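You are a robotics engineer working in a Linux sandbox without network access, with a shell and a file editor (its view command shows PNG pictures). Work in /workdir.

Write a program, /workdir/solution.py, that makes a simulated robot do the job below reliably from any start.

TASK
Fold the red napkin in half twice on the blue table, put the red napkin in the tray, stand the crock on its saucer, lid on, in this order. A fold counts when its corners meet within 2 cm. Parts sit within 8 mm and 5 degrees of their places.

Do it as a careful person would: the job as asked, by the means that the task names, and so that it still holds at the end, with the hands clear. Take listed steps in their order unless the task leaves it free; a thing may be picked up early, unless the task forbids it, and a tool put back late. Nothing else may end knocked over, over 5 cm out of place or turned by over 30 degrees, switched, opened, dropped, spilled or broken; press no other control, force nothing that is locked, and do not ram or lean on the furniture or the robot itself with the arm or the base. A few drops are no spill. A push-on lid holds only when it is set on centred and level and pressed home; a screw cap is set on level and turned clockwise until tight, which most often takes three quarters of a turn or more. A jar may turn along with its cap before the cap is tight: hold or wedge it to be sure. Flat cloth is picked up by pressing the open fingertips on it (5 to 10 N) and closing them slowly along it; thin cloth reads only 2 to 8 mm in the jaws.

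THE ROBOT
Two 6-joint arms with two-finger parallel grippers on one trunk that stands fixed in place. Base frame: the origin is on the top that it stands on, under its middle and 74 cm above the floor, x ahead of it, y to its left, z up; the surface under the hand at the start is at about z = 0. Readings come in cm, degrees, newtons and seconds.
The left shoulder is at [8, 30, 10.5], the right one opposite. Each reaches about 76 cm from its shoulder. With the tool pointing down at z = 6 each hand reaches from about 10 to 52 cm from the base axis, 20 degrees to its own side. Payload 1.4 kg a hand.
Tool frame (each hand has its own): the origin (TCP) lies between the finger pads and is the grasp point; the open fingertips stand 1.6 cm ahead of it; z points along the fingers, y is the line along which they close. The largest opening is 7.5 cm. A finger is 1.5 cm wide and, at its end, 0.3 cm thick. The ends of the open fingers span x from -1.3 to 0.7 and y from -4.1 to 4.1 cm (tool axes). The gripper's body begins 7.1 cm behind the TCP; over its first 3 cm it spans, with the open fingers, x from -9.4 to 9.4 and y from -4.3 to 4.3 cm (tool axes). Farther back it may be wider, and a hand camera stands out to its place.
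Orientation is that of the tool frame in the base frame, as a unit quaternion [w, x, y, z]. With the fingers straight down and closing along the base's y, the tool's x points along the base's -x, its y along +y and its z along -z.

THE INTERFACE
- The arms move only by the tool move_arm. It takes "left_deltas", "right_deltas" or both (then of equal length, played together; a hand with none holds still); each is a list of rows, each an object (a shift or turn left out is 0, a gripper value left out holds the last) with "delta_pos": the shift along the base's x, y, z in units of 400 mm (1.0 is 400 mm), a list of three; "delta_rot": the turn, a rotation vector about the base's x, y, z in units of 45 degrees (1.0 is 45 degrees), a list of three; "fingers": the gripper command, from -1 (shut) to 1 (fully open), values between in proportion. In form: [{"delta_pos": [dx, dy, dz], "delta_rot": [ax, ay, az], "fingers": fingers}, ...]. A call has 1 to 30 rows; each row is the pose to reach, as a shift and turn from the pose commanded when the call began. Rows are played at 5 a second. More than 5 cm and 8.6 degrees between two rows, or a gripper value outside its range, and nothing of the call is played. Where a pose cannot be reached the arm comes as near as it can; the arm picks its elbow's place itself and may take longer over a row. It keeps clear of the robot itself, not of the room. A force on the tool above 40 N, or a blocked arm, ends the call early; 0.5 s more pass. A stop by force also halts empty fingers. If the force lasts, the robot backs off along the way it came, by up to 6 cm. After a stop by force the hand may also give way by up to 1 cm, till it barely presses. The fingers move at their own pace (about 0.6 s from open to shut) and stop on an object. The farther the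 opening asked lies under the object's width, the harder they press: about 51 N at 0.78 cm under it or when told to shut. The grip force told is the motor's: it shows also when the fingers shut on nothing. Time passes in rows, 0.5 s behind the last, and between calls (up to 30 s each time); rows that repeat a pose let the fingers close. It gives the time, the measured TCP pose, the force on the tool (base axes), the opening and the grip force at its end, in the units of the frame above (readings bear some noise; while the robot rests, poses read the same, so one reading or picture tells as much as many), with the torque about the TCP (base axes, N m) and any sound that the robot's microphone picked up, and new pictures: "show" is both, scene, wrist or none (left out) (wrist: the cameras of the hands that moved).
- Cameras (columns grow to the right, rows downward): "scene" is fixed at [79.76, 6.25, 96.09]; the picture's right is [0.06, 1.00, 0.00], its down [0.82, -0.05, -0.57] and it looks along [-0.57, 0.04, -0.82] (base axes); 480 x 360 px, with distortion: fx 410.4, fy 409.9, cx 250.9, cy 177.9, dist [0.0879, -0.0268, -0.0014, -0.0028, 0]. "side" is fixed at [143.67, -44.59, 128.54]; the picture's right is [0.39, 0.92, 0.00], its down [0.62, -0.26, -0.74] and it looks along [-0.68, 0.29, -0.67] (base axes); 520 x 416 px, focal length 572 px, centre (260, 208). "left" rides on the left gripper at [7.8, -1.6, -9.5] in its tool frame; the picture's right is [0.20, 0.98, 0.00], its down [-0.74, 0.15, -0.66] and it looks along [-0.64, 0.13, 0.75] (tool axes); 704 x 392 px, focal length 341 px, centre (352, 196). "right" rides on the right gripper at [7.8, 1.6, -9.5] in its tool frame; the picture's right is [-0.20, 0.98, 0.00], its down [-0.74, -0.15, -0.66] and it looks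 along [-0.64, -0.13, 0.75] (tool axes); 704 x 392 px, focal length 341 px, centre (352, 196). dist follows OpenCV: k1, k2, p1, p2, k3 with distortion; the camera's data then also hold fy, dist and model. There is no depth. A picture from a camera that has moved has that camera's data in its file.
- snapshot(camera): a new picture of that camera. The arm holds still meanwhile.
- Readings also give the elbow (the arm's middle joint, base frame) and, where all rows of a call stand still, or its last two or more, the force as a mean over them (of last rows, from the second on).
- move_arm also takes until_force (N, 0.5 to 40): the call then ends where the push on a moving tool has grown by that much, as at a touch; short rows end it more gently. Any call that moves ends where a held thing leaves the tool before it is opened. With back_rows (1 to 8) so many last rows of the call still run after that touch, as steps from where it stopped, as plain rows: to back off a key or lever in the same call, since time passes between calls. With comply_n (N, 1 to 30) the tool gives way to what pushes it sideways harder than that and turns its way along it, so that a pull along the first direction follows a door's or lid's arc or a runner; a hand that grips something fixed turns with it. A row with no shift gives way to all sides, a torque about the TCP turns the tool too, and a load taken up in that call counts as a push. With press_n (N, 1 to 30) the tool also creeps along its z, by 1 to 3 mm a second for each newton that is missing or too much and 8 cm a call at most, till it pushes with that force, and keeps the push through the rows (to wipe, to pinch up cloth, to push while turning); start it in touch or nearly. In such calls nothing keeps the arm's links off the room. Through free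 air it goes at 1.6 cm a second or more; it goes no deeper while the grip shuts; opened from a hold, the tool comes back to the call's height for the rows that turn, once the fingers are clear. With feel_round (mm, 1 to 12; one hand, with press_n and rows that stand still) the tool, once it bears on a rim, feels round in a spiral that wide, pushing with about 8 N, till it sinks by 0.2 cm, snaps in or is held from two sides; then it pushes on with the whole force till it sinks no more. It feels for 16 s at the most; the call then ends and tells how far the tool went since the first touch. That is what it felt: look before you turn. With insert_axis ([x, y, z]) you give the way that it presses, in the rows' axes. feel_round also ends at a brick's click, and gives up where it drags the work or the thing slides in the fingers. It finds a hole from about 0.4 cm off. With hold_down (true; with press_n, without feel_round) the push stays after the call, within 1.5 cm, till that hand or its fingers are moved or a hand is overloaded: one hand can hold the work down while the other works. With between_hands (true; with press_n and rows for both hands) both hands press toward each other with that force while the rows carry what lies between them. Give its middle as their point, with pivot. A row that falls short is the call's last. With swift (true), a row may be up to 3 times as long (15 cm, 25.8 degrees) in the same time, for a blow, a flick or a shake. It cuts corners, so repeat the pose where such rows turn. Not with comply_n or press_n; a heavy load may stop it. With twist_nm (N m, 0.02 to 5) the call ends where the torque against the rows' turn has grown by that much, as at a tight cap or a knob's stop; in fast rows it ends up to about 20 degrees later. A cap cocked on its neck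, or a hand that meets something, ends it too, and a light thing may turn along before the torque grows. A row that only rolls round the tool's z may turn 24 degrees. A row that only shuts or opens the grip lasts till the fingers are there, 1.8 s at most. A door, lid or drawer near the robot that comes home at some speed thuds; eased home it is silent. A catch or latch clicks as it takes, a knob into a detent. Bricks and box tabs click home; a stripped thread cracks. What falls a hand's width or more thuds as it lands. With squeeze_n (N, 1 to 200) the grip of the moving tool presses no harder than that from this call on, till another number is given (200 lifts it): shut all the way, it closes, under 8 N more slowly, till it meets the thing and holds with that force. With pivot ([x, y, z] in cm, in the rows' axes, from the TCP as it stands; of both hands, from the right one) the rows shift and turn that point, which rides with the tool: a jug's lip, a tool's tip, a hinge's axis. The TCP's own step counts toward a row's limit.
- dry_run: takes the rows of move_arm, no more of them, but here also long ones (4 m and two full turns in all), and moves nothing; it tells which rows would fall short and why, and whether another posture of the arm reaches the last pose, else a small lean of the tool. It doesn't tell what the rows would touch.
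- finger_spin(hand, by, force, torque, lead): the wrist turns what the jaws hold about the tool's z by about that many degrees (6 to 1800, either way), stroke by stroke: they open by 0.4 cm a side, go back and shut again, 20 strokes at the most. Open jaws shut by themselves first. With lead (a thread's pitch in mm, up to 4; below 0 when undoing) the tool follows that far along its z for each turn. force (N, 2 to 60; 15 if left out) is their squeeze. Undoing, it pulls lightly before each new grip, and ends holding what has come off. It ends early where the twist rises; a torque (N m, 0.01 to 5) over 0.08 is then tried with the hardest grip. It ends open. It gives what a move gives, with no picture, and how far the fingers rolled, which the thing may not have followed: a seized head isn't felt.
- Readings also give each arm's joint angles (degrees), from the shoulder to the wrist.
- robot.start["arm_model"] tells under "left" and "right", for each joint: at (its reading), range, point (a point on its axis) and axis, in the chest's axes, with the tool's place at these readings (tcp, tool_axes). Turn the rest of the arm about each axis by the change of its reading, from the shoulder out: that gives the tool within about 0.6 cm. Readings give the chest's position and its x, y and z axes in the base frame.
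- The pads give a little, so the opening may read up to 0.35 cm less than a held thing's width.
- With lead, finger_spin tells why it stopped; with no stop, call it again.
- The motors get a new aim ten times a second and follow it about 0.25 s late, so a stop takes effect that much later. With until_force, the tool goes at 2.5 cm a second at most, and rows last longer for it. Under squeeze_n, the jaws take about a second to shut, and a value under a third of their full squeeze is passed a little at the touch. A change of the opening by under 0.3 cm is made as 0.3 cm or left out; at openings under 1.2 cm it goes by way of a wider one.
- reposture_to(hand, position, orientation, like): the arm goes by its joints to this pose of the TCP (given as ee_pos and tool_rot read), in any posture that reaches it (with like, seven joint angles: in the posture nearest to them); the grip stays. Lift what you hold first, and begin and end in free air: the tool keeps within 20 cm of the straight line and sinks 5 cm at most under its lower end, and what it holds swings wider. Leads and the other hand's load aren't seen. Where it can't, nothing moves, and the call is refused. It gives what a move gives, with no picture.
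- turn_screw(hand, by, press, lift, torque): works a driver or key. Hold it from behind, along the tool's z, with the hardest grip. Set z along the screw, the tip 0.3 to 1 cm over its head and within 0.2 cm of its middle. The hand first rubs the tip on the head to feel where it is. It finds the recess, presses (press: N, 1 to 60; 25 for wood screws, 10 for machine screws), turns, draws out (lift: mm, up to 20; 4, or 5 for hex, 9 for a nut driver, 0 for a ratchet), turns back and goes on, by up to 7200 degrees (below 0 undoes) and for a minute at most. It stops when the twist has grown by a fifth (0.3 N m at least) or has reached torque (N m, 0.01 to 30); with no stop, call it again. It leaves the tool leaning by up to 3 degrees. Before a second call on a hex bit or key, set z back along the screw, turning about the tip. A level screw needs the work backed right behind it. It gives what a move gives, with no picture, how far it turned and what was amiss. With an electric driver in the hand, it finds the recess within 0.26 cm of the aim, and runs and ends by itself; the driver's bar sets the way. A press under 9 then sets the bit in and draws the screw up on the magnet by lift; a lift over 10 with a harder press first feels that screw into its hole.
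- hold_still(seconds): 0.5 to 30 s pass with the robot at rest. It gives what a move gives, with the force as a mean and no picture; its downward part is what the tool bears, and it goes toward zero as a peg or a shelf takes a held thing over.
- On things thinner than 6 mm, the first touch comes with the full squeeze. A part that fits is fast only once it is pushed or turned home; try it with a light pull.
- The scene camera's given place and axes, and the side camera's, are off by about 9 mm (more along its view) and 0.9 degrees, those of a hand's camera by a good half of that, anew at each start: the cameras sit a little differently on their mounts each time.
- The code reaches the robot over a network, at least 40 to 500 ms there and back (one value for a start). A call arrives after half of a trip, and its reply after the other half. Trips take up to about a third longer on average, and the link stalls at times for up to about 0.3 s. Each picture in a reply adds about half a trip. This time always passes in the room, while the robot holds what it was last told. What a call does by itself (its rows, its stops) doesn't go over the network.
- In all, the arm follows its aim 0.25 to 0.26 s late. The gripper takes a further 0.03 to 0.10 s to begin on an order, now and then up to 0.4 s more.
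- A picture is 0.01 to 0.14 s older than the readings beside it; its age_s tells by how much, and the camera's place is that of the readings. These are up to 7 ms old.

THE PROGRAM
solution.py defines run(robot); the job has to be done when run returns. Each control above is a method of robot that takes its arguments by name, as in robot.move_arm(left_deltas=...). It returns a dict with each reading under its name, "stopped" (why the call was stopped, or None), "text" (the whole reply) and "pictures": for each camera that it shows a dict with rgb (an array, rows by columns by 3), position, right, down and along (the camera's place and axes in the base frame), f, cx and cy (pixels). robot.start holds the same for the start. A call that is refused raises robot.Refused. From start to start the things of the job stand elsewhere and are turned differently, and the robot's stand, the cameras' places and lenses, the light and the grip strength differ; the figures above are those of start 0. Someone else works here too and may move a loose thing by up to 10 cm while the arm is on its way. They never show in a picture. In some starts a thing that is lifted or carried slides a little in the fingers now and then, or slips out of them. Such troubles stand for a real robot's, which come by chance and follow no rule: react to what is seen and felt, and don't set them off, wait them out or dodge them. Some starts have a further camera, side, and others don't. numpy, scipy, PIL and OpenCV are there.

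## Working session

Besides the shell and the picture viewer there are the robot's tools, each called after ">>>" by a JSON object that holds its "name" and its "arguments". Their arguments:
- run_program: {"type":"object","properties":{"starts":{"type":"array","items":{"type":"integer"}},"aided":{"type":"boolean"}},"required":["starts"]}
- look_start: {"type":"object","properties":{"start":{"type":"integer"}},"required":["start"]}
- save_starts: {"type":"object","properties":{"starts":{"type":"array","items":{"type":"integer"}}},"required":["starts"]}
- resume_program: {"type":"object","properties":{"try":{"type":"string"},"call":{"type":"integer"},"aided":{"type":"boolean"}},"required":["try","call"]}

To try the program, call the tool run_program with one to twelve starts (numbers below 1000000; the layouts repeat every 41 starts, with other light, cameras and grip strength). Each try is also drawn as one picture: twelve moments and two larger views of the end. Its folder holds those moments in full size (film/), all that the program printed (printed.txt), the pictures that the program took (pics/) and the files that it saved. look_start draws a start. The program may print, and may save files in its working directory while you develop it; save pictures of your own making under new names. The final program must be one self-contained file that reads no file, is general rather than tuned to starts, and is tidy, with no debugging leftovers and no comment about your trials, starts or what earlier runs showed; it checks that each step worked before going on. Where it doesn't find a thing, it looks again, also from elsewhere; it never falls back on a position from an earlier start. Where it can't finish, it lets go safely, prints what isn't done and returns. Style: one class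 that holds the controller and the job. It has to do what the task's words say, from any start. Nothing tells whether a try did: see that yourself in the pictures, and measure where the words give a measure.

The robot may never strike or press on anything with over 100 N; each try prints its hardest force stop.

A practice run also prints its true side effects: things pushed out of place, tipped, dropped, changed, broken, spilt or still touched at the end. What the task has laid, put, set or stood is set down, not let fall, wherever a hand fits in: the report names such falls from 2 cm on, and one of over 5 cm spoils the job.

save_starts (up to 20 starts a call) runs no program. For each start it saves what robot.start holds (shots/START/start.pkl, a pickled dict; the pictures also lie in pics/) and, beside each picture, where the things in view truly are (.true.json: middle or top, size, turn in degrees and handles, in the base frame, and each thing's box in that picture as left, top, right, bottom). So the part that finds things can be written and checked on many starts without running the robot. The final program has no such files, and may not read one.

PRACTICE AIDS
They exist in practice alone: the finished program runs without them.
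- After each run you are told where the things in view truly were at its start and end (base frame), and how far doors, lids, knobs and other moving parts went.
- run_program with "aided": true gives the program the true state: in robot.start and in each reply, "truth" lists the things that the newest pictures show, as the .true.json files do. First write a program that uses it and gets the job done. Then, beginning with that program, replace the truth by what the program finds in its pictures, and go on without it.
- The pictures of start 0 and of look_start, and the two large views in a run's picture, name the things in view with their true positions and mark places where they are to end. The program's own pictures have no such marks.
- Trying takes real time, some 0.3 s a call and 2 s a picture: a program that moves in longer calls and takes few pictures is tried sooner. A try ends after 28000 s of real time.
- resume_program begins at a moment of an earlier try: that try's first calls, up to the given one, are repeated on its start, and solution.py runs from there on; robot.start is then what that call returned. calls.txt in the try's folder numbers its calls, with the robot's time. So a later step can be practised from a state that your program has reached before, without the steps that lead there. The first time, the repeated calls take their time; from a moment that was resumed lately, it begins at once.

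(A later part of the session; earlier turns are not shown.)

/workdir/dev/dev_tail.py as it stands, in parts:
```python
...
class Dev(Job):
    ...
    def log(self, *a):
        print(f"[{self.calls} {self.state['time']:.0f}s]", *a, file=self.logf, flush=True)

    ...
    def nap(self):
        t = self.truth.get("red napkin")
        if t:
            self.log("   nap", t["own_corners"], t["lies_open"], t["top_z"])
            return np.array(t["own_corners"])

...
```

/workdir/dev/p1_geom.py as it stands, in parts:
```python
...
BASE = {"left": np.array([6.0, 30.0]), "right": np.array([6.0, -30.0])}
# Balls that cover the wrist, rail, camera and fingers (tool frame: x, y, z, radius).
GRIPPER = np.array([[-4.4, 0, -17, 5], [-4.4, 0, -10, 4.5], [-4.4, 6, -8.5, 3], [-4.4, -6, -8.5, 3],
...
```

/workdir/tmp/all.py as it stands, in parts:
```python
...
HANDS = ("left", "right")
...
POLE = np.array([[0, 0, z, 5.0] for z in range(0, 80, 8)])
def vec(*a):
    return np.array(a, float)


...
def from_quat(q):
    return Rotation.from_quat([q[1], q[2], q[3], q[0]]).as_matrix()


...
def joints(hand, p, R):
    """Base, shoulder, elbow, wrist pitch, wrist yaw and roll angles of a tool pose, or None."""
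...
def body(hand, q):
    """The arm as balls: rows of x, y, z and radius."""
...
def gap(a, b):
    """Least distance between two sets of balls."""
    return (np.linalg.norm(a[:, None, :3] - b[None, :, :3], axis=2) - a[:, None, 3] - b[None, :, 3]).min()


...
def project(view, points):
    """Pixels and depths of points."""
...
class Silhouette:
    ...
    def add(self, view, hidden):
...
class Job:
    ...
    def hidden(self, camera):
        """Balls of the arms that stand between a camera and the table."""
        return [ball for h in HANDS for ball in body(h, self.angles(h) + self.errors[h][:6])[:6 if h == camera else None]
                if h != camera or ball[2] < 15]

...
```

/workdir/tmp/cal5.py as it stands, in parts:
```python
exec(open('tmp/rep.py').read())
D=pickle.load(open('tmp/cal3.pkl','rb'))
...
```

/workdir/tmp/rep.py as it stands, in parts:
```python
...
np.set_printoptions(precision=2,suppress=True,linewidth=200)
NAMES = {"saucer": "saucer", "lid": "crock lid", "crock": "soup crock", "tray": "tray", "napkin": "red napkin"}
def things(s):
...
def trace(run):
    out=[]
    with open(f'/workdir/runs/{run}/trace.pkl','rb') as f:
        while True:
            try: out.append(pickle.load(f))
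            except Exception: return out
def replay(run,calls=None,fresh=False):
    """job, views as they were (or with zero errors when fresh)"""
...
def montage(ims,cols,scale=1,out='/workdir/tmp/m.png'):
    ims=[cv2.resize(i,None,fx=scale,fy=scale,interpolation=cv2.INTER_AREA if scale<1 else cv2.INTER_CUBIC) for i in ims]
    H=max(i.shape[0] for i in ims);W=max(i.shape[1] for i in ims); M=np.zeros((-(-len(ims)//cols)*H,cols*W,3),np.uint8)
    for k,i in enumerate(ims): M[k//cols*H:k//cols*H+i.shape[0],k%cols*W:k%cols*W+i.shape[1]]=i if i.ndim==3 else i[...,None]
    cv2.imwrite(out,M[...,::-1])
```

View /workdir/tmp/m.png

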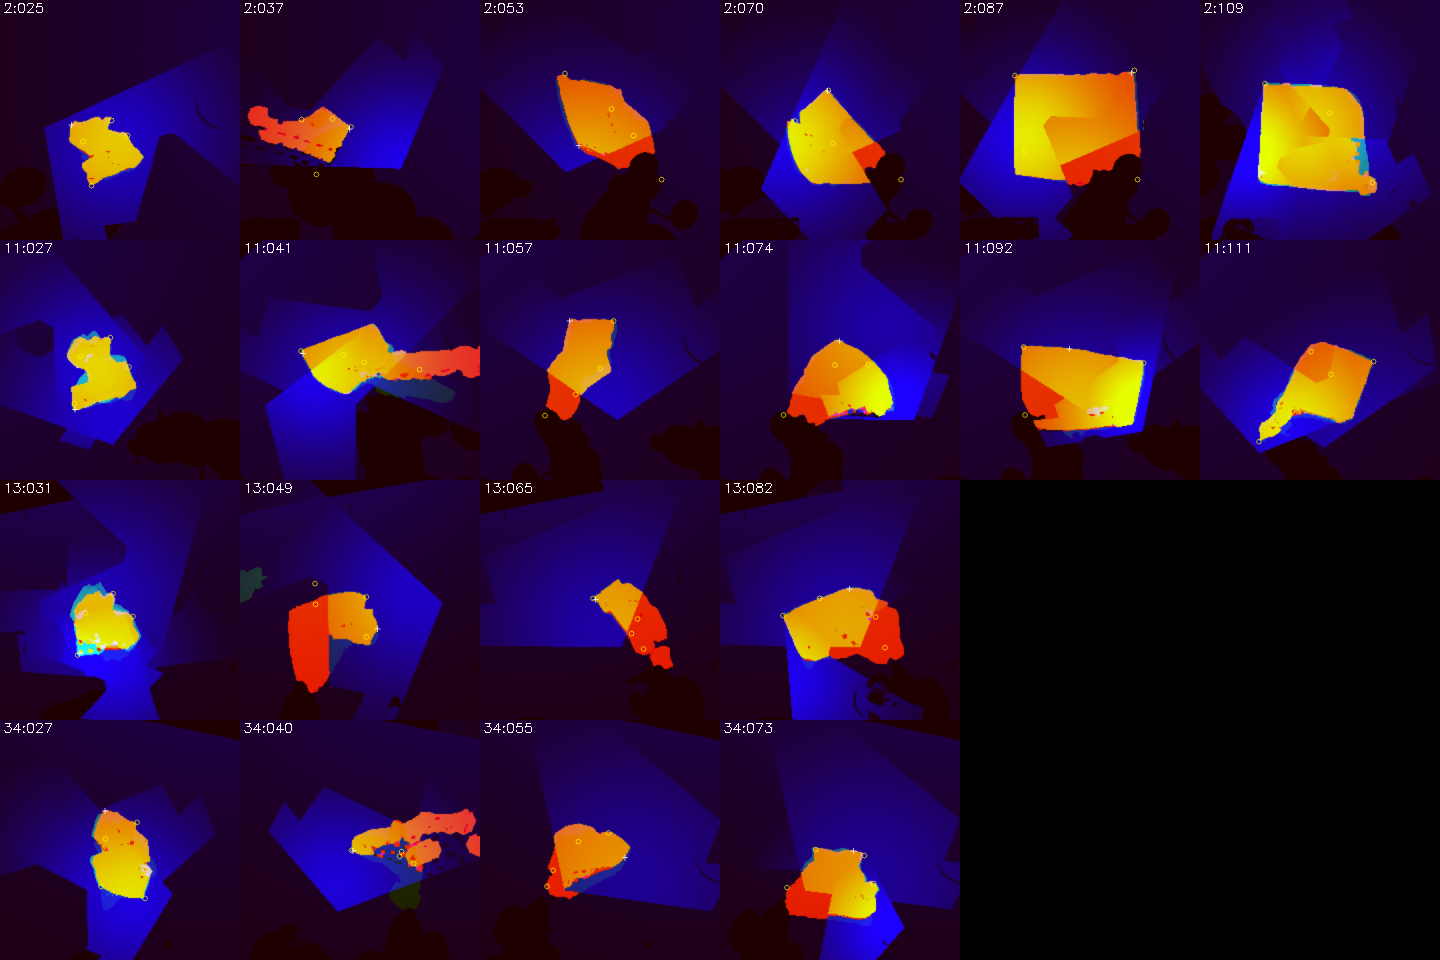

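```bash
cd /workdir; for s in 34 13 11 2; do echo "== $s"; grep -E "nap|TAKE|lag" runs/010_start$s/log.txt | sed -E 's/array//g; s/\{.*\(\[[^]]*\]\), /F/; s/ +/ /g' | cut -c1-130 | head -17; done; cat > tmp/t.py <<'E'
exec(open('tmp/rep.py').read())
ims=[]
for s,cs in ((34,range(52,74)),(13,range(62,83)),(2,range(50,90))):
    j,V=replay(f'010_start{s}',cs)
    ims+=[cv2.putText(cv2.resize(v['rgb'],None,fx=.68,fy=.68) if v['name'] in HANDS else v['rgb'][40:306].copy(),f"{s} {v['call']}",(3,14),0,.5,(255,255,0)) for v in V][:8]
    ims+=[ims[0]*0]*(-len(ims)%4)
montage(ims,4,0.9)
E
python3 tmp/t.py
```

```text
== 34
[34 61s] TAKE heap 0 [47.75 -2.25] [45.29 -3.16 0.4 ] right w 0.23 corner 1 at 4.0 F[-3.1, -2.4, 5.4])}
[36 69s] nap [[43.7, 18.9, 33.3], [37.6, 17.1, 39.0], [40.3, 13.4, 24.1], [44.6, 21.0, 19.3]] 0.11 46.6
[37 72s] nap [[36.4, -15.9, 4.2], [34.6, -19.5, 12.0], [37.5, -16.5, 0.1], [37.9, -3.9, 0.1]] 0.17 18.0
[46 86s] TAKE tip 0 [37.75 -4.25] [39.73 -7.26 0.55] left w 0.23 corner 3 at 2.4 F[-2.2, 1.5, 7.1])}
[51 98s] nap [[55.2, -7.7, 20.2], [52.4, -16.4, 11.6], [53.5, -9.3, 24.8], [53.1, -11.3, 49.2]] 0.12 50.3
[52 102s] nap [[32.9, 5.7, 0.1], [42.2, -8.1, 0.1], [40.1, -0.6, 0.1], [28.9, 7.2, 0.7]] 0.26 6.4
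[62 122s] TAKE side0 0 [ 36. -12.25] [37.54 -9.75 0.19] right w 0.41 corner 1 at 4.8 F[2.1, 0.3, 7.0])}
[64 128s] nap [[59.1, -3.9, 13.3], [64.2, -9.6, 36.8], [65.6, -10.1, 24.2], [61.6, 6.4, 39.0]] 0.21 40.9
[64 128s] left [59.53 7.74 37.88] lag [-0.63 -0.5 0.34] F [-3.39, 0.43, -1.25] w 0.2
[64 128s] right [ 59.45 -12.95 37.81] lag [-0.71 -0.19 0.27] F [-0.45, 0.75, 1.24] w 0.41
[66 132s] nap [[38.0, 0.0, 0.8], [28.5, -14.1, 2.3], [36.4, -12.1, 2.0], [28.7, 7.2, 0.9]] 0.29 3.7
[68 135s] nap [[38.0, 0.0, 0.8], [29.5, -14.5, 1.5], [36.5, -12.1, 2.0], [28.6, 7.3, 0.8]] 0.3 4.3
== 13
[37 52s] TAKE heap 0 [25.5 24. ] None left w 0.0 corner 2 at 4.4 F[1.1, 1.6, 12.2])}
[43 67s] TAKE heap 1 [25.5 24. ] [29.08 21.92 0.07] left w 0.27 corner 2 at 5.5 F[-0.4, 0.0, 13.3])}
[45 75s] nap [[32.5, -5.1, 12.9], [37.5, -11.1, 17.2], [33.4, -3.2, 42.7], [35.8, -11.0, 34.0]] 0.1 49.1
[46 78s] nap [[29.8, 12.4, 0.1], [39.8, 12.4, 0.1], [44.0, 26.6, 9.6], [37.9, 25.1, 4.9]] 0.22 19.5
[56 96s] TAKE tip 0 [31.75 9.5 ] [32.2 11.9 0.62] right w 0.87 corner 0 at 3.4 F[-0.4, 1.1, 5.4])}
[61 108s] nap [[47.2, 16.3, 51.0], [41.6, 13.3, 21.5], [49.5, 17.1, 9.8], [47.3, 16.1, 24.0]] 0.1 51.5
[62 112s] nap [[26.8, 3.0, 0.8], [30.6, 6.0, 0.1], [39.4, 15.7, 0.3], [34.2, 4.6, 0.2]] 0.24 4.0
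[71 133s] TAKE side0 0 [39. 15.] [38.92 12.61 0.12] left w 0.19 corner 2 at 4.7 F[5.2, -3.2, 9.4])}
[73 139s] nap [[59.9, 3.7, 37.7], [54.1, 7.4, 12.0], [54.5, 22.1, 31.0], [60.1, 19.3, 25.5]] 0.18 39.6
[73 139s] right [59.11 0.24 36.64] lag [ 0.42 0.57 -0.92] F [-0.59, 0.57, -1.67] w 0.19
[73 139s] left [58.04 18.99 37.9 ] lag [-0.58 0.35 0.35] F [-4.1, -0.04, -2.38] w 0.19
[75 143s] nap [[27.0, 2.8, 0.7], [34.7, 5.1, 0.1], [33.5, 27.3, 0.1], [39.1, 19.4, 0.3]] 0.37 3.3
[77 145s] nap [[27.0, 2.8, 0.6], [34.7, 5.1, 0.1], [35.0, 28.3, 0.1], [39.4, 19.2, 0.1]] 0.4 3.3
== 11
[33 50s] TAKE heap 0 [25.5 9.75] [27.04 8.95 0.4 ] right w 0.18 corner 2 at 0.8 F[4.5, 10.6, 9.9])}
[35 55s] nap [[37.4, 21.8, 5.8], [41.5, 23.8, 15.6], [36.8, 18.9, 43.7], [31.9, 15.0, 20.9]] 0.11 45.9
[36 58s] nap [[40.2, 13.3, 0.1], [37.4, -2.6, 0.1], [35.7, -16.4, 16.5], [39.4, 2.7, 0.6]] 0.3 17.8
[48 81s] TAKE tip 0 [39.5 12.75] [39.1 10.68 -0.09] left w 0.18 corner 0 at 1.3 F[5.0, -1.8, 7.5])}
[53 90s] nap [[51.5, -7.0, 48.5], [52.6, -2.3, 20.7], [54.6, -11.4, 8.8], [52.4, -3.9, 22.5]] 0.09 50.2
[54 94s] nap [[24.1, 12.3, 2.7], [29.4, 4.6, 0.2], [47.8, -5.0, 1.5], [35.9, -1.6, 0.1]] 0.29 3.9
[63 109s] TAKE side0 0 [47.75 6. ] [47.2 5.18 0.73] right w 0.22 corner 2 at 7.9 F[-2.6, -2.5, 3.2])}
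[65 117s] nap [[57.3, 12.3, 37.8], [58.7, -2.2, 14.2], [58.7, -8.7, 29.2], [61.7, -11.0, 26.2]] 0.15 41.0
[65 117s] left [57.15 12.78 37.29] lag [-0.49 0.05 -0.26] F [-3.27, 0.47, -3.14] w 0.18
[65 117s] right [ 57.37 -11.99 37.74] lag [-0.28 0.11 0.2 ] F [0.04, 0.55, 1.31] w 0.22
[67 120s] nap [[24.3, 12.4, 3.0], [36.7, -0.3, 0.2], [26.9, -11.5, 0.1], [36.9, -8.7, 0.1]] 0.37 4.7
[69 124s] nap [[24.3, 12.5, 3.0], [36.7, -0.3, 0.2], [26.9, -11.7, 0.1], [36.9, -8.6, 0.1]] 0.38 4.7
[81 142s] TAKE side1 0 [42.75 -1.5 ] [41.43 -1.18 0.21] right w 0.21 corner 1 at 3.7 F[3.2, 3.0, 5.5])}
[83 147s] nap [[57.6, 12.5, 37.7], [61.5, -7.1, 36.0], [60.1, -14.5, 17.1], [59.9, 9.4, 12.1]] 0.12 40.6
[83 147s] left [57.36 13.03 37.07] lag [-0.28 0.3 -0.48] F [-5.1, 0.98, -4.83] w 0.18
[83 147s] right [57.55 -9.99 37.3 ] lag [-0.11 -0.03 -0.24] F [-2.02, 0.22, -0.84] w 0.21
[85 151s] nap [[24.4, 12.3, 2.9], [27.4, -8.3, 0.1], [37.5, -17.5, 1.0], [41.3, 12.6, 0.2]] 0.56 4.0
== 2
[31 50s] TAKE heap 0 [32.75 22.5 ] [30.76 20.29 0.21] left w 0.65 corner 1 at 3.7 F[0.1, 0.3, 11.8])}
[33 58s] nap [[33.8, -9.7, 21.5], [33.7, -13.3, 44.4], [27.0, -2.1, 21.8], [34.4, -3.6, 12.5]] 0.12 47.1
[34 61s] nap [[34.2, 17.4, 0.8], [34.1, 25.1, 12.9], [20.7, 21.4, 0.1], [32.2, 12.7, 0.1]] 0.16 21.0
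[44 77s] TAKE tip 0 [31.75 13. ] [31.54 16.01 0.48] right w 0.17 corner 3 at 2.2 F[5.3, 5.0, 5.5])}
[49 86s] nap [[46.3, 18.5, 20.7], [46.8, 15.8, 6.0], [45.9, 14.0, 19.1], [44.1, 13.8, 46.9]] 0.13 47.7
[50 91s] nap [[30.1, 2.0, 0.1], [45.6, 19.3, 0.1], [36.8, 7.6, 0.1], [19.1, -4.8, 3.0]] 0.38 4.7
[59 106s] TAKE side0 0 [27.5 15.75] [28.82 14.02 0.49] left w 0.27 corner 2 at 10.4 F[2.6, -1.5, 12.2])}
[61 111s] nap [[60.9, 14.8, 25.2], [58.3, 16.5, 24.3], [58.4, 12.0, 37.0], [52.2, -4.5, 36.7]] 0.2 42.2
[61 111s] right [53.19 -4.05 37.01] lag [-0.53 -0.23 -0.54] F [-2.98, -0.78, -2.42] w 0.15
[61 111s] left [53.28 16.05 37.46] lag [-0.36 -0.4 -0.09] F [-0.56, -0.9, 0.87] w 0.27
[63 116s] nap [[41.3, 13.4, 0.1], [33.3, 22.0, 0.1], [28.0, 12.3, 0.1], [19.0, -4.8, 2.8]] 0.39 5.1
[65 118s] nap [[41.4, 13.4, 0.1], [33.8, 21.7, 0.1], [28.0, 12.3, 0.1], [19.0, -4.8, 2.8]] 0.4 4.8
[76 142s] TAKE side1 0 [41.25 13.5 ] [38.47 13.57 0.15] left w 0.23 corner 0 at 3.1 F[3.6, -2.1, 10.0])}
[78 147s] nap [[53.3, 20.9, 40.3], [61.7, 20.7, 10.3], [54.0, -4.2, 8.3], [52.1, -4.2, 37.0]] 0.15 40.3
[78 147s] right [53.05 -3.84 37.32] lag [-0.68 -0.02 -0.23] F [-5.69, -1.73, -5.74] w 0.15
[78 147s] left [53.38 21.72 37.65] lag [-0.23 -0.32 0.1 ] F [0.13, -1.22, 1.84] w 0.23
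[80 152s] nap [[24.5, 20.4, 6.5], [45.2, 26.7, 0.3], [46.4, -3.1, 0.1], [19.1, -3.8, 3.1]] 0.82 6.5
```

View /workdir/tmp/m.png

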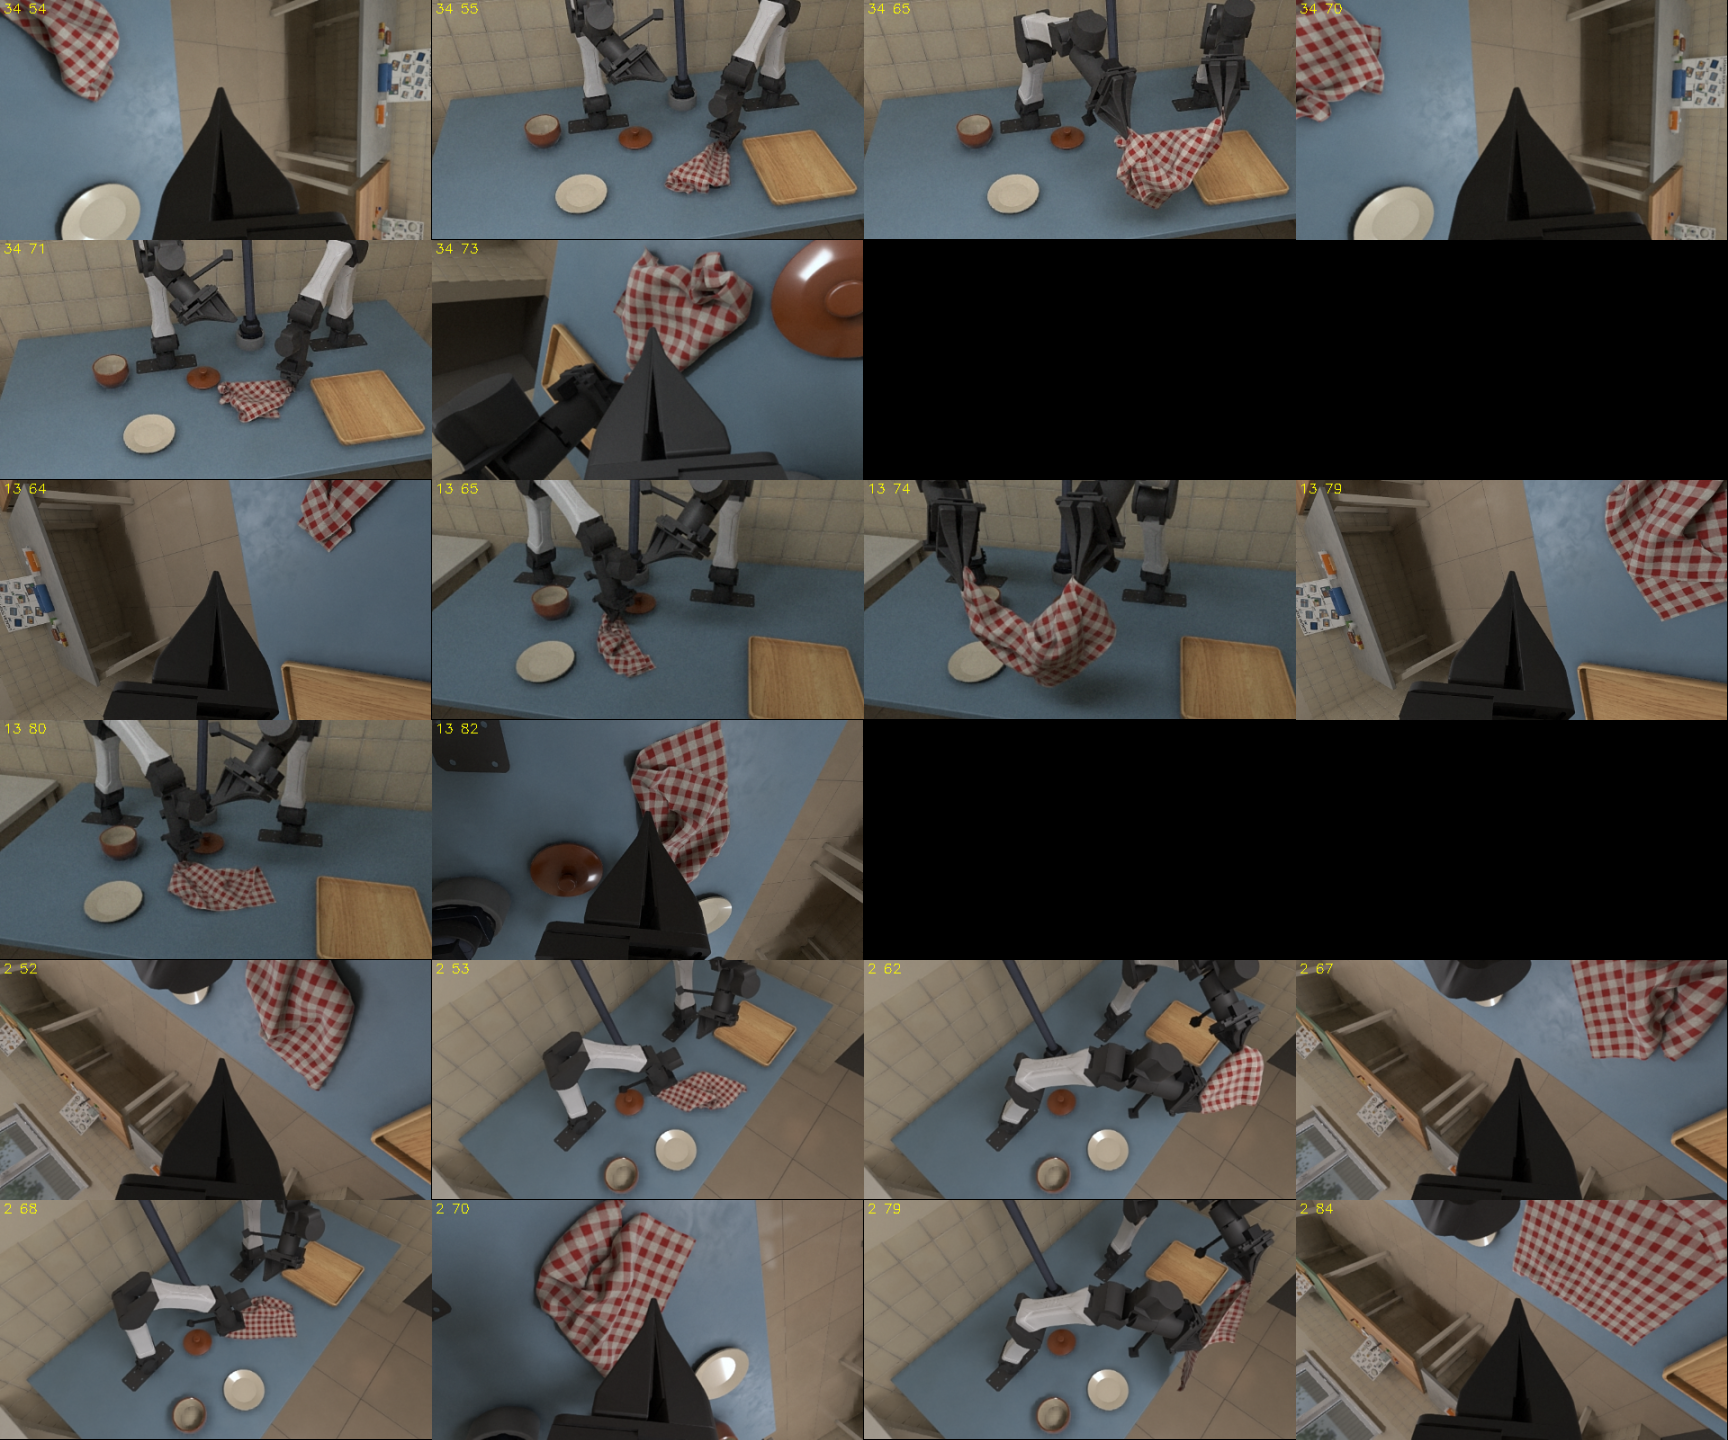

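```bash
cd /workdir; awk 'NR>=21 && NR<=82 {printf "%s:%.1f%s ", $1, $2-p, substr($4,1,1)} {p=$2}' runs/010_start2/calls.txt; echo; python3 - <<'E'
exec(open('tmp/rep.py').read())
import re
# poses at which the robot said that the arms would meet: my model's gap at the measured poses
for s in (0,3,4,5,13,18,21,22,2,11):
    calls=[int(m.group(1)) for m in re.finditer(r"\[(\d+) \d+s\] +! move_arm \[.*(other arm|robot's body|leant)",open(f'runs/010_start{s}/log.txt').read())]
    seen=set()
    for t in trace(f'010_start{s}'):
        if t[0]=='move' and t[1] in calls:
            st=t[3]; q={h:joints(h,vec(*st[h+'_ee_pos']),from_quat(st[h+'_tool_rot'])) for h in HANDS}
            a,b=body('left',q['left']),body('right',q['right'])
            d=np.linalg.norm(a[:,None,:3]-b[None,:,:3],axis=2)-a[:,None,3]-b[None,:,3]
            i,k=np.unravel_index(d.argmin(),d.shape)
            if (i,k) not in seen: print(s,t[1],round(d.min(),1),i,k,'pole',round(min(gap(a[2:],POLE),gap(b[2:],POLE)),1),np.round(q['left']),np.round(q['right']))
            seen.add((i,k))
E
cat > tmp/t.py <<'E'
exec(open('tmp/rep.py').read())
ims=[]
for s,cs in ((34,[55,65,71]),(13,[65,74]),(2,[53,62,68])):
    j,V=replay(f'010_start{s}',cs)
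    for v,t in zip(V,[t for t in trace(f'010_start{s}') if t[0]=='view' and t[1] in cs]):
        j.state=t[4]; im=cv2.resize(v['rgb'],None,fx=2,fy=2,interpolation=cv2.INTER_CUBIC); im=(255*(im/255.)**.6).astype(np.uint8)
        for b in j.hidden('scene'):
            uv,d=project(v,b[:3]); cv2.circle(im,tuple(int(x) for x in uv*2),int(2*v['f']*b[3]/d),(0,255,0),1)
        ims.append(im[:480,160:860])
montage(ims[:6],3,0.85)
E
python3 tmp/t.py
```

```text
21:0.4s 22:2.5m 23:1.8m 24:0.3s 25:0.6s 26:5.2m 27:1.5m 28:0.9m 29:1.2m 30:4.5m 31:1.2m 32:6.2m 33:1.6m 34:3.2m 35:2.4m 36:0.3s 37:0.6s 38:3.0m 39:1.4m 40:1.0m 41:1.1m 42:1.2m 43:3.5m 44:1.2m 45:1.4m 46:1.0m 47:2.0m 48:3.9m 49:1.6m 50:4.2m 51:2.0m 52:0.3s 53:0.6s 54:2.7m 55:1.5m 56:1.0m 57:1.2m 58:3.9m 59:1.7m 60:3.9m 61:1.6m 62:0.3s 63:4.2m 64:1.2m 65:1.4m 66:2.0m 67:0.3s 68:0.5s 69:3.3m 70:0.3s 71:3.4m 72:1.5m 73:1.0m 74:1.2m 75:9.1m 76:1.1m 77:3.9m 78:1.6m 79:0.3s 80:4.0m 81:1.2m 82:1.2m 
0 41 2.3 9 6 pole 8.6 [-7.  1. 90. 75.  1. -1.] [64. 50. 41. 69.  2. -8.]
3 54 4.3 10 6 pole 6.5 [-32.  16.  89.  75.  -1. -57.] [ 63.   3. 124.  39.   2.  -4.]
4 41 -0.7 9 6 pole 11.2 [-14.  -2.  93.  73.  -1.   4.] [ 57.  37.  66.  38.   7. -16.]
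4 46 -4.1 9 7 pole 11.2 [-14.  -2.  93.  73.  -1.   4.] [ 57.  39.  52.  51.   7. -16.]
5 41 3.0 9 5 pole 7.7 [-7. -1. 93. 71.  1. -4.] [65. 56. 39. 76.  1. -6.]
13 83 5.3 6 5 pole 9.8 [-47.  -9. 104.  87.  14.  47.] [ 60.  16. 107.  39.  -5.  13.]
18 64 -1.9 8 10 pole 8.6 [-64.  25.  65.  73.   1.  -3.] [31. 32. 54. 82. -5. 29.]
18 75 5.0 9 2 pole 9.8 [-61.  28.  57.  77.   1.  -2.] [ 19.  45.  40.  75.  21. -35.]
21 41 0.5 9 6 pole 14.6 [-28.   7.  84.  74.  -0.   1.] [ 47.  26.  80.  51.   3. -11.]
21 53 -1.6 9 8 pole 14.4 [-28.   7.  84.  74.  -1.   1.] [ 48.  30.  63.  64.   3. -12.]
22 41 0.1 9 6 pole 9.7 [-12.  -3.  96.  74.  -3.  -0.] [ 61.  41.  52.  65.  17. -41.]
2 45 2.4 9 6 pole 11.0 [-11.  -5.  97.  73.   2.   4.] [ 57.  42.  65.  50.  20. -36.]
2 80 8.2 9 8 pole 8.7 [-28. -22. 138.  49.   2.  -3.] [ 62.   5. 121.  38.  -0.  13.]
2 95 2.7 9 9 pole 11.7 [-39.  31.  39.  85.   7. -11.] [55.  9. 72. 83. -1.  6.]
11 73 5.6 6 6 pole 12.8 [-45.  -6. 131.  41.   4. -12.] [ 52.  22.  87.  83. -42. -25.]
11 91 7.1 5 6 pole 12.3 [-46.  -6. 130.  41.   4. -12.] [ 54.  12.  97.  73. -32. -34.]
```

View /workdir/tmp/m.png

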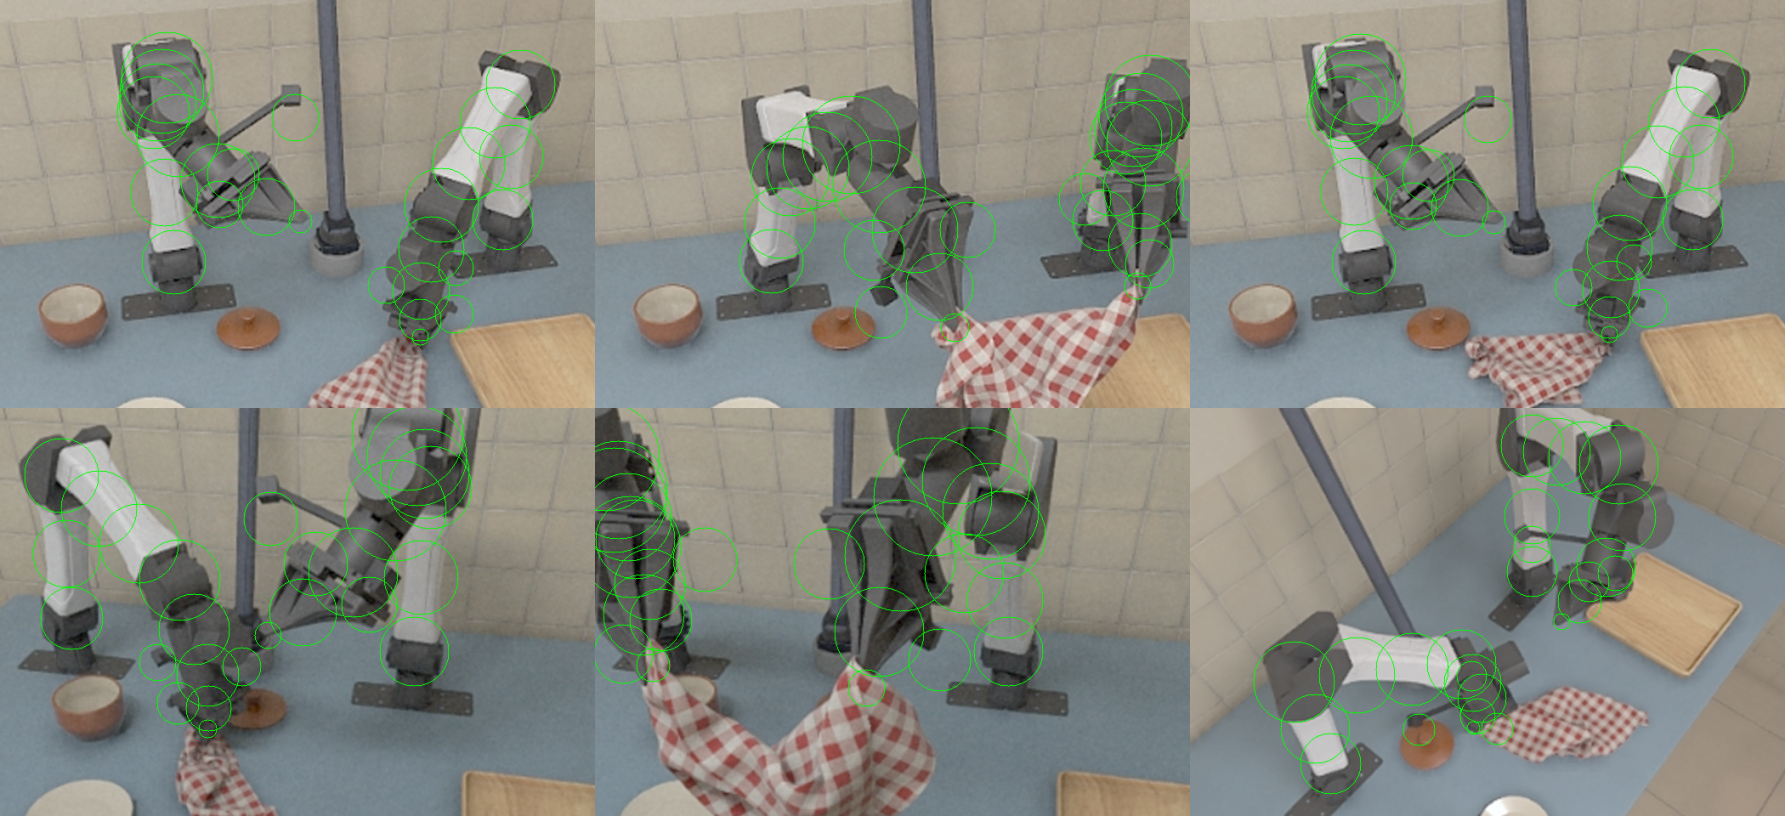

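```bash
cd /workdir; cat > tmp/t.py <<'E'
exec(open('tmp/rep.py').read())
ims=[]
j,V=replay('010_start11',range(55,112))
for v in V:
    c=np.array(v['truth']['red napkin']['own_corners'])
    if v['name']=='scene' and v['call'] in (57,66,71,84,89,101,106):
        im=v['rgb'].copy(); m=project(v,c.mean(0))[0]
        im=cv2.resize(cv2.getRectSubPix(im,(200,160),(float(m[0]),float(m[1]))),None,fx=2,fy=2,interpolation=cv2.INTER_CUBIC)
        for i,p in enumerate((project(v,c)[0]-m)*2+(200,160)): cv2.putText(im,str(i),(int(p[0])-4,int(p[1])+4),0,.5,(255,255,0),2)
        ims.append(cv2.putText(im,f"{v['call']}",(3,14),0,.5,(255,255,0)))
print([(v['call'],v['name']) for v in V])
montage(ims,4)
E
python3 tmp/t.py
```

```text
[(56, 'right'), (57, 'scene'), (66, 'scene'), (71, 'right'), (72, 'scene'), (74, 'right'), (84, 'scene'), (89, 'right'), (90, 'scene'), (92, 'right'), (101, 'scene'), (108, 'right'), (109, 'scene'), (111, 'left')]
```

View /workdir/tmp/m.png

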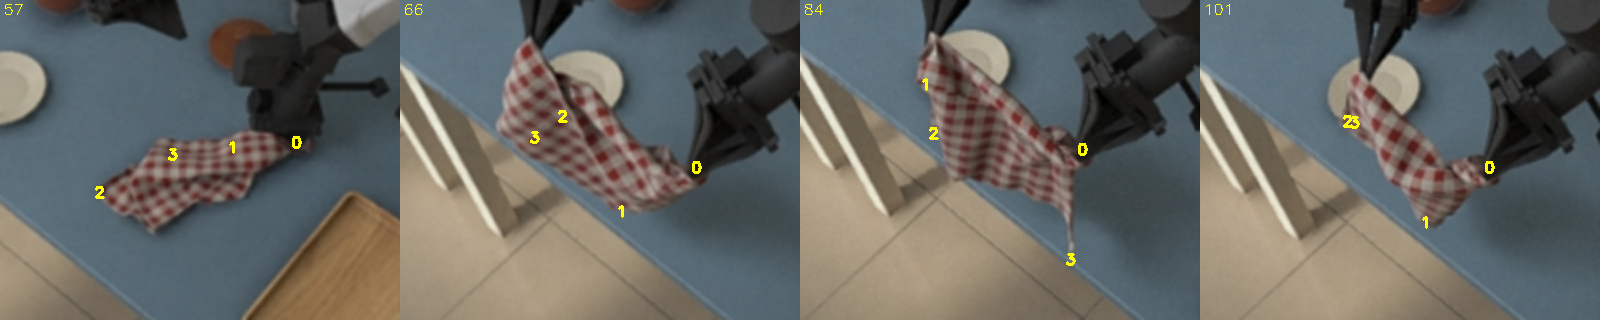

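```bash
cd /workdir; python3 - <<'E'
s=open('dev/p1_geom.py').read()
a=s.index('# Balls that cover'); b=s.index('POLE =')
s=s[:a]+'''# Balls that cover the gripper, its camera and its fingers (tool frame: x, y, z, radius).
GRIPPER = np.array([[-4.4, 0, -16.6, 5.5], [-4.4, 0, -10, 5.5], [3, 0, -12, 3], [9, 0, -11.5, 3],
                    [-2, 0, -4.5, 4.5], [0, 0, 0, 1.6]])
'''+s[b:]
open('dev/p1_geom.py','w').write(s)
E
cat > tmp/t.py <<'E'
exec(open('tmp/rep.py').read())
import re
for s in (0,3,4,5,13,18,21,22,2,11):
    calls={int(m.group(1)):m.group(2) for m in re.finditer(r"\[(\d+) \d+s\] +! move_arm \[.*?(other arm|robot's body|leant)",open(f'runs/010_start{s}/log.txt').read())}
    seen=set(); ok=[]
    for t in trace(f'010_start{s}'):
        if t[0]=='move':
            st=t[3]; q={h:joints(h,vec(*st[h+'_ee_pos']),from_quat(st[h+'_tool_rot'])) for h in HANDS}
            a,b=body('left',q['left']),body('right',q['right'])
            d=np.linalg.norm(a[:,None,:3]-b[None,:,:3],axis=2)-a[:,None,3]-b[None,:,3]
            i,k=np.unravel_index(d.argmin(),d.shape)
            own=[round(gap(x[7:],np.vstack([x[:2],[*BASE[h],4,5]])),1) for h,x in zip(HANDS,(a,b))]
            if t[1] in calls:
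                if (i,k) not in seen: print(s,t[1],calls[t[1]],round(d.min(),1),i,k,'own',own)
                seen.add((i,k))
            else: ok.append((d.min(),min(own),min(gap(a[2:],POLE),gap(b[2:],POLE))))
    print('   ok',np.min(ok,0))
E
python3 tmp/t.py
```

```text
0 41 other arm 2.2 10 7 own [np.float64(6.6), np.float64(18.3)]
   ok [1.83 1.1  5.93]
3 54 other arm 3.6 9 6 own [np.float64(15.8), np.float64(6.1)]
   ok [3.75 0.8  4.8 ]
4 41 other arm -0.8 10 7 own [np.float64(6.7), np.float64(23.6)]
4 46 leant -1.6 7 7 own [np.float64(6.7), np.float64(22.5)]
   ok [-2.05  4.6   5.92]
5 41 other arm 4.0 10 6 own [np.float64(7.0), np.float64(16.3)]
5 46 other arm 3.7 8 5 own [np.float64(7.0), np.float64(16.9)]
   ok [3.77 5.7  4.09]
13 83 other arm 4.5 7 6 own [np.float64(10.0), np.float64(13.9)]
   ok [4.11 0.4  4.56]
18 64 other arm -2.9 7 9 own [np.float64(12.4), np.float64(14.9)]
18 75 other arm 4.5 7 3 own [np.float64(13.0), np.float64(20.1)]
   ok [-2.91  2.1   7.29]
21 41 other arm 2.2 10 7 own [np.float64(8.4), np.float64(16.3)]
21 53 other arm 0.3 7 7 own [np.float64(8.3), np.float64(15.7)]
   ok [1.08 0.3  6.15]
22 41 other arm 0.6 10 7 own [np.float64(5.7), np.float64(22.2)]
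   ok [0.98 4.6  5.09]
2 45 leant 3.9 10 7 own [np.float64(5.6), np.float64(23.3)]
2 80 robot's body 12.0 7 7 own [np.float64(-2.3), np.float64(8.3)]
2 95 other arm 3.8 8 7 own [np.float64(14.4), np.float64(9.1)]
   ok [ 1.85 -2.5   5.18]
11 73 other arm 4.8 6 6 own [np.float64(3.2), np.float64(10.6)]
   ok [5.   0.8  6.31]
```

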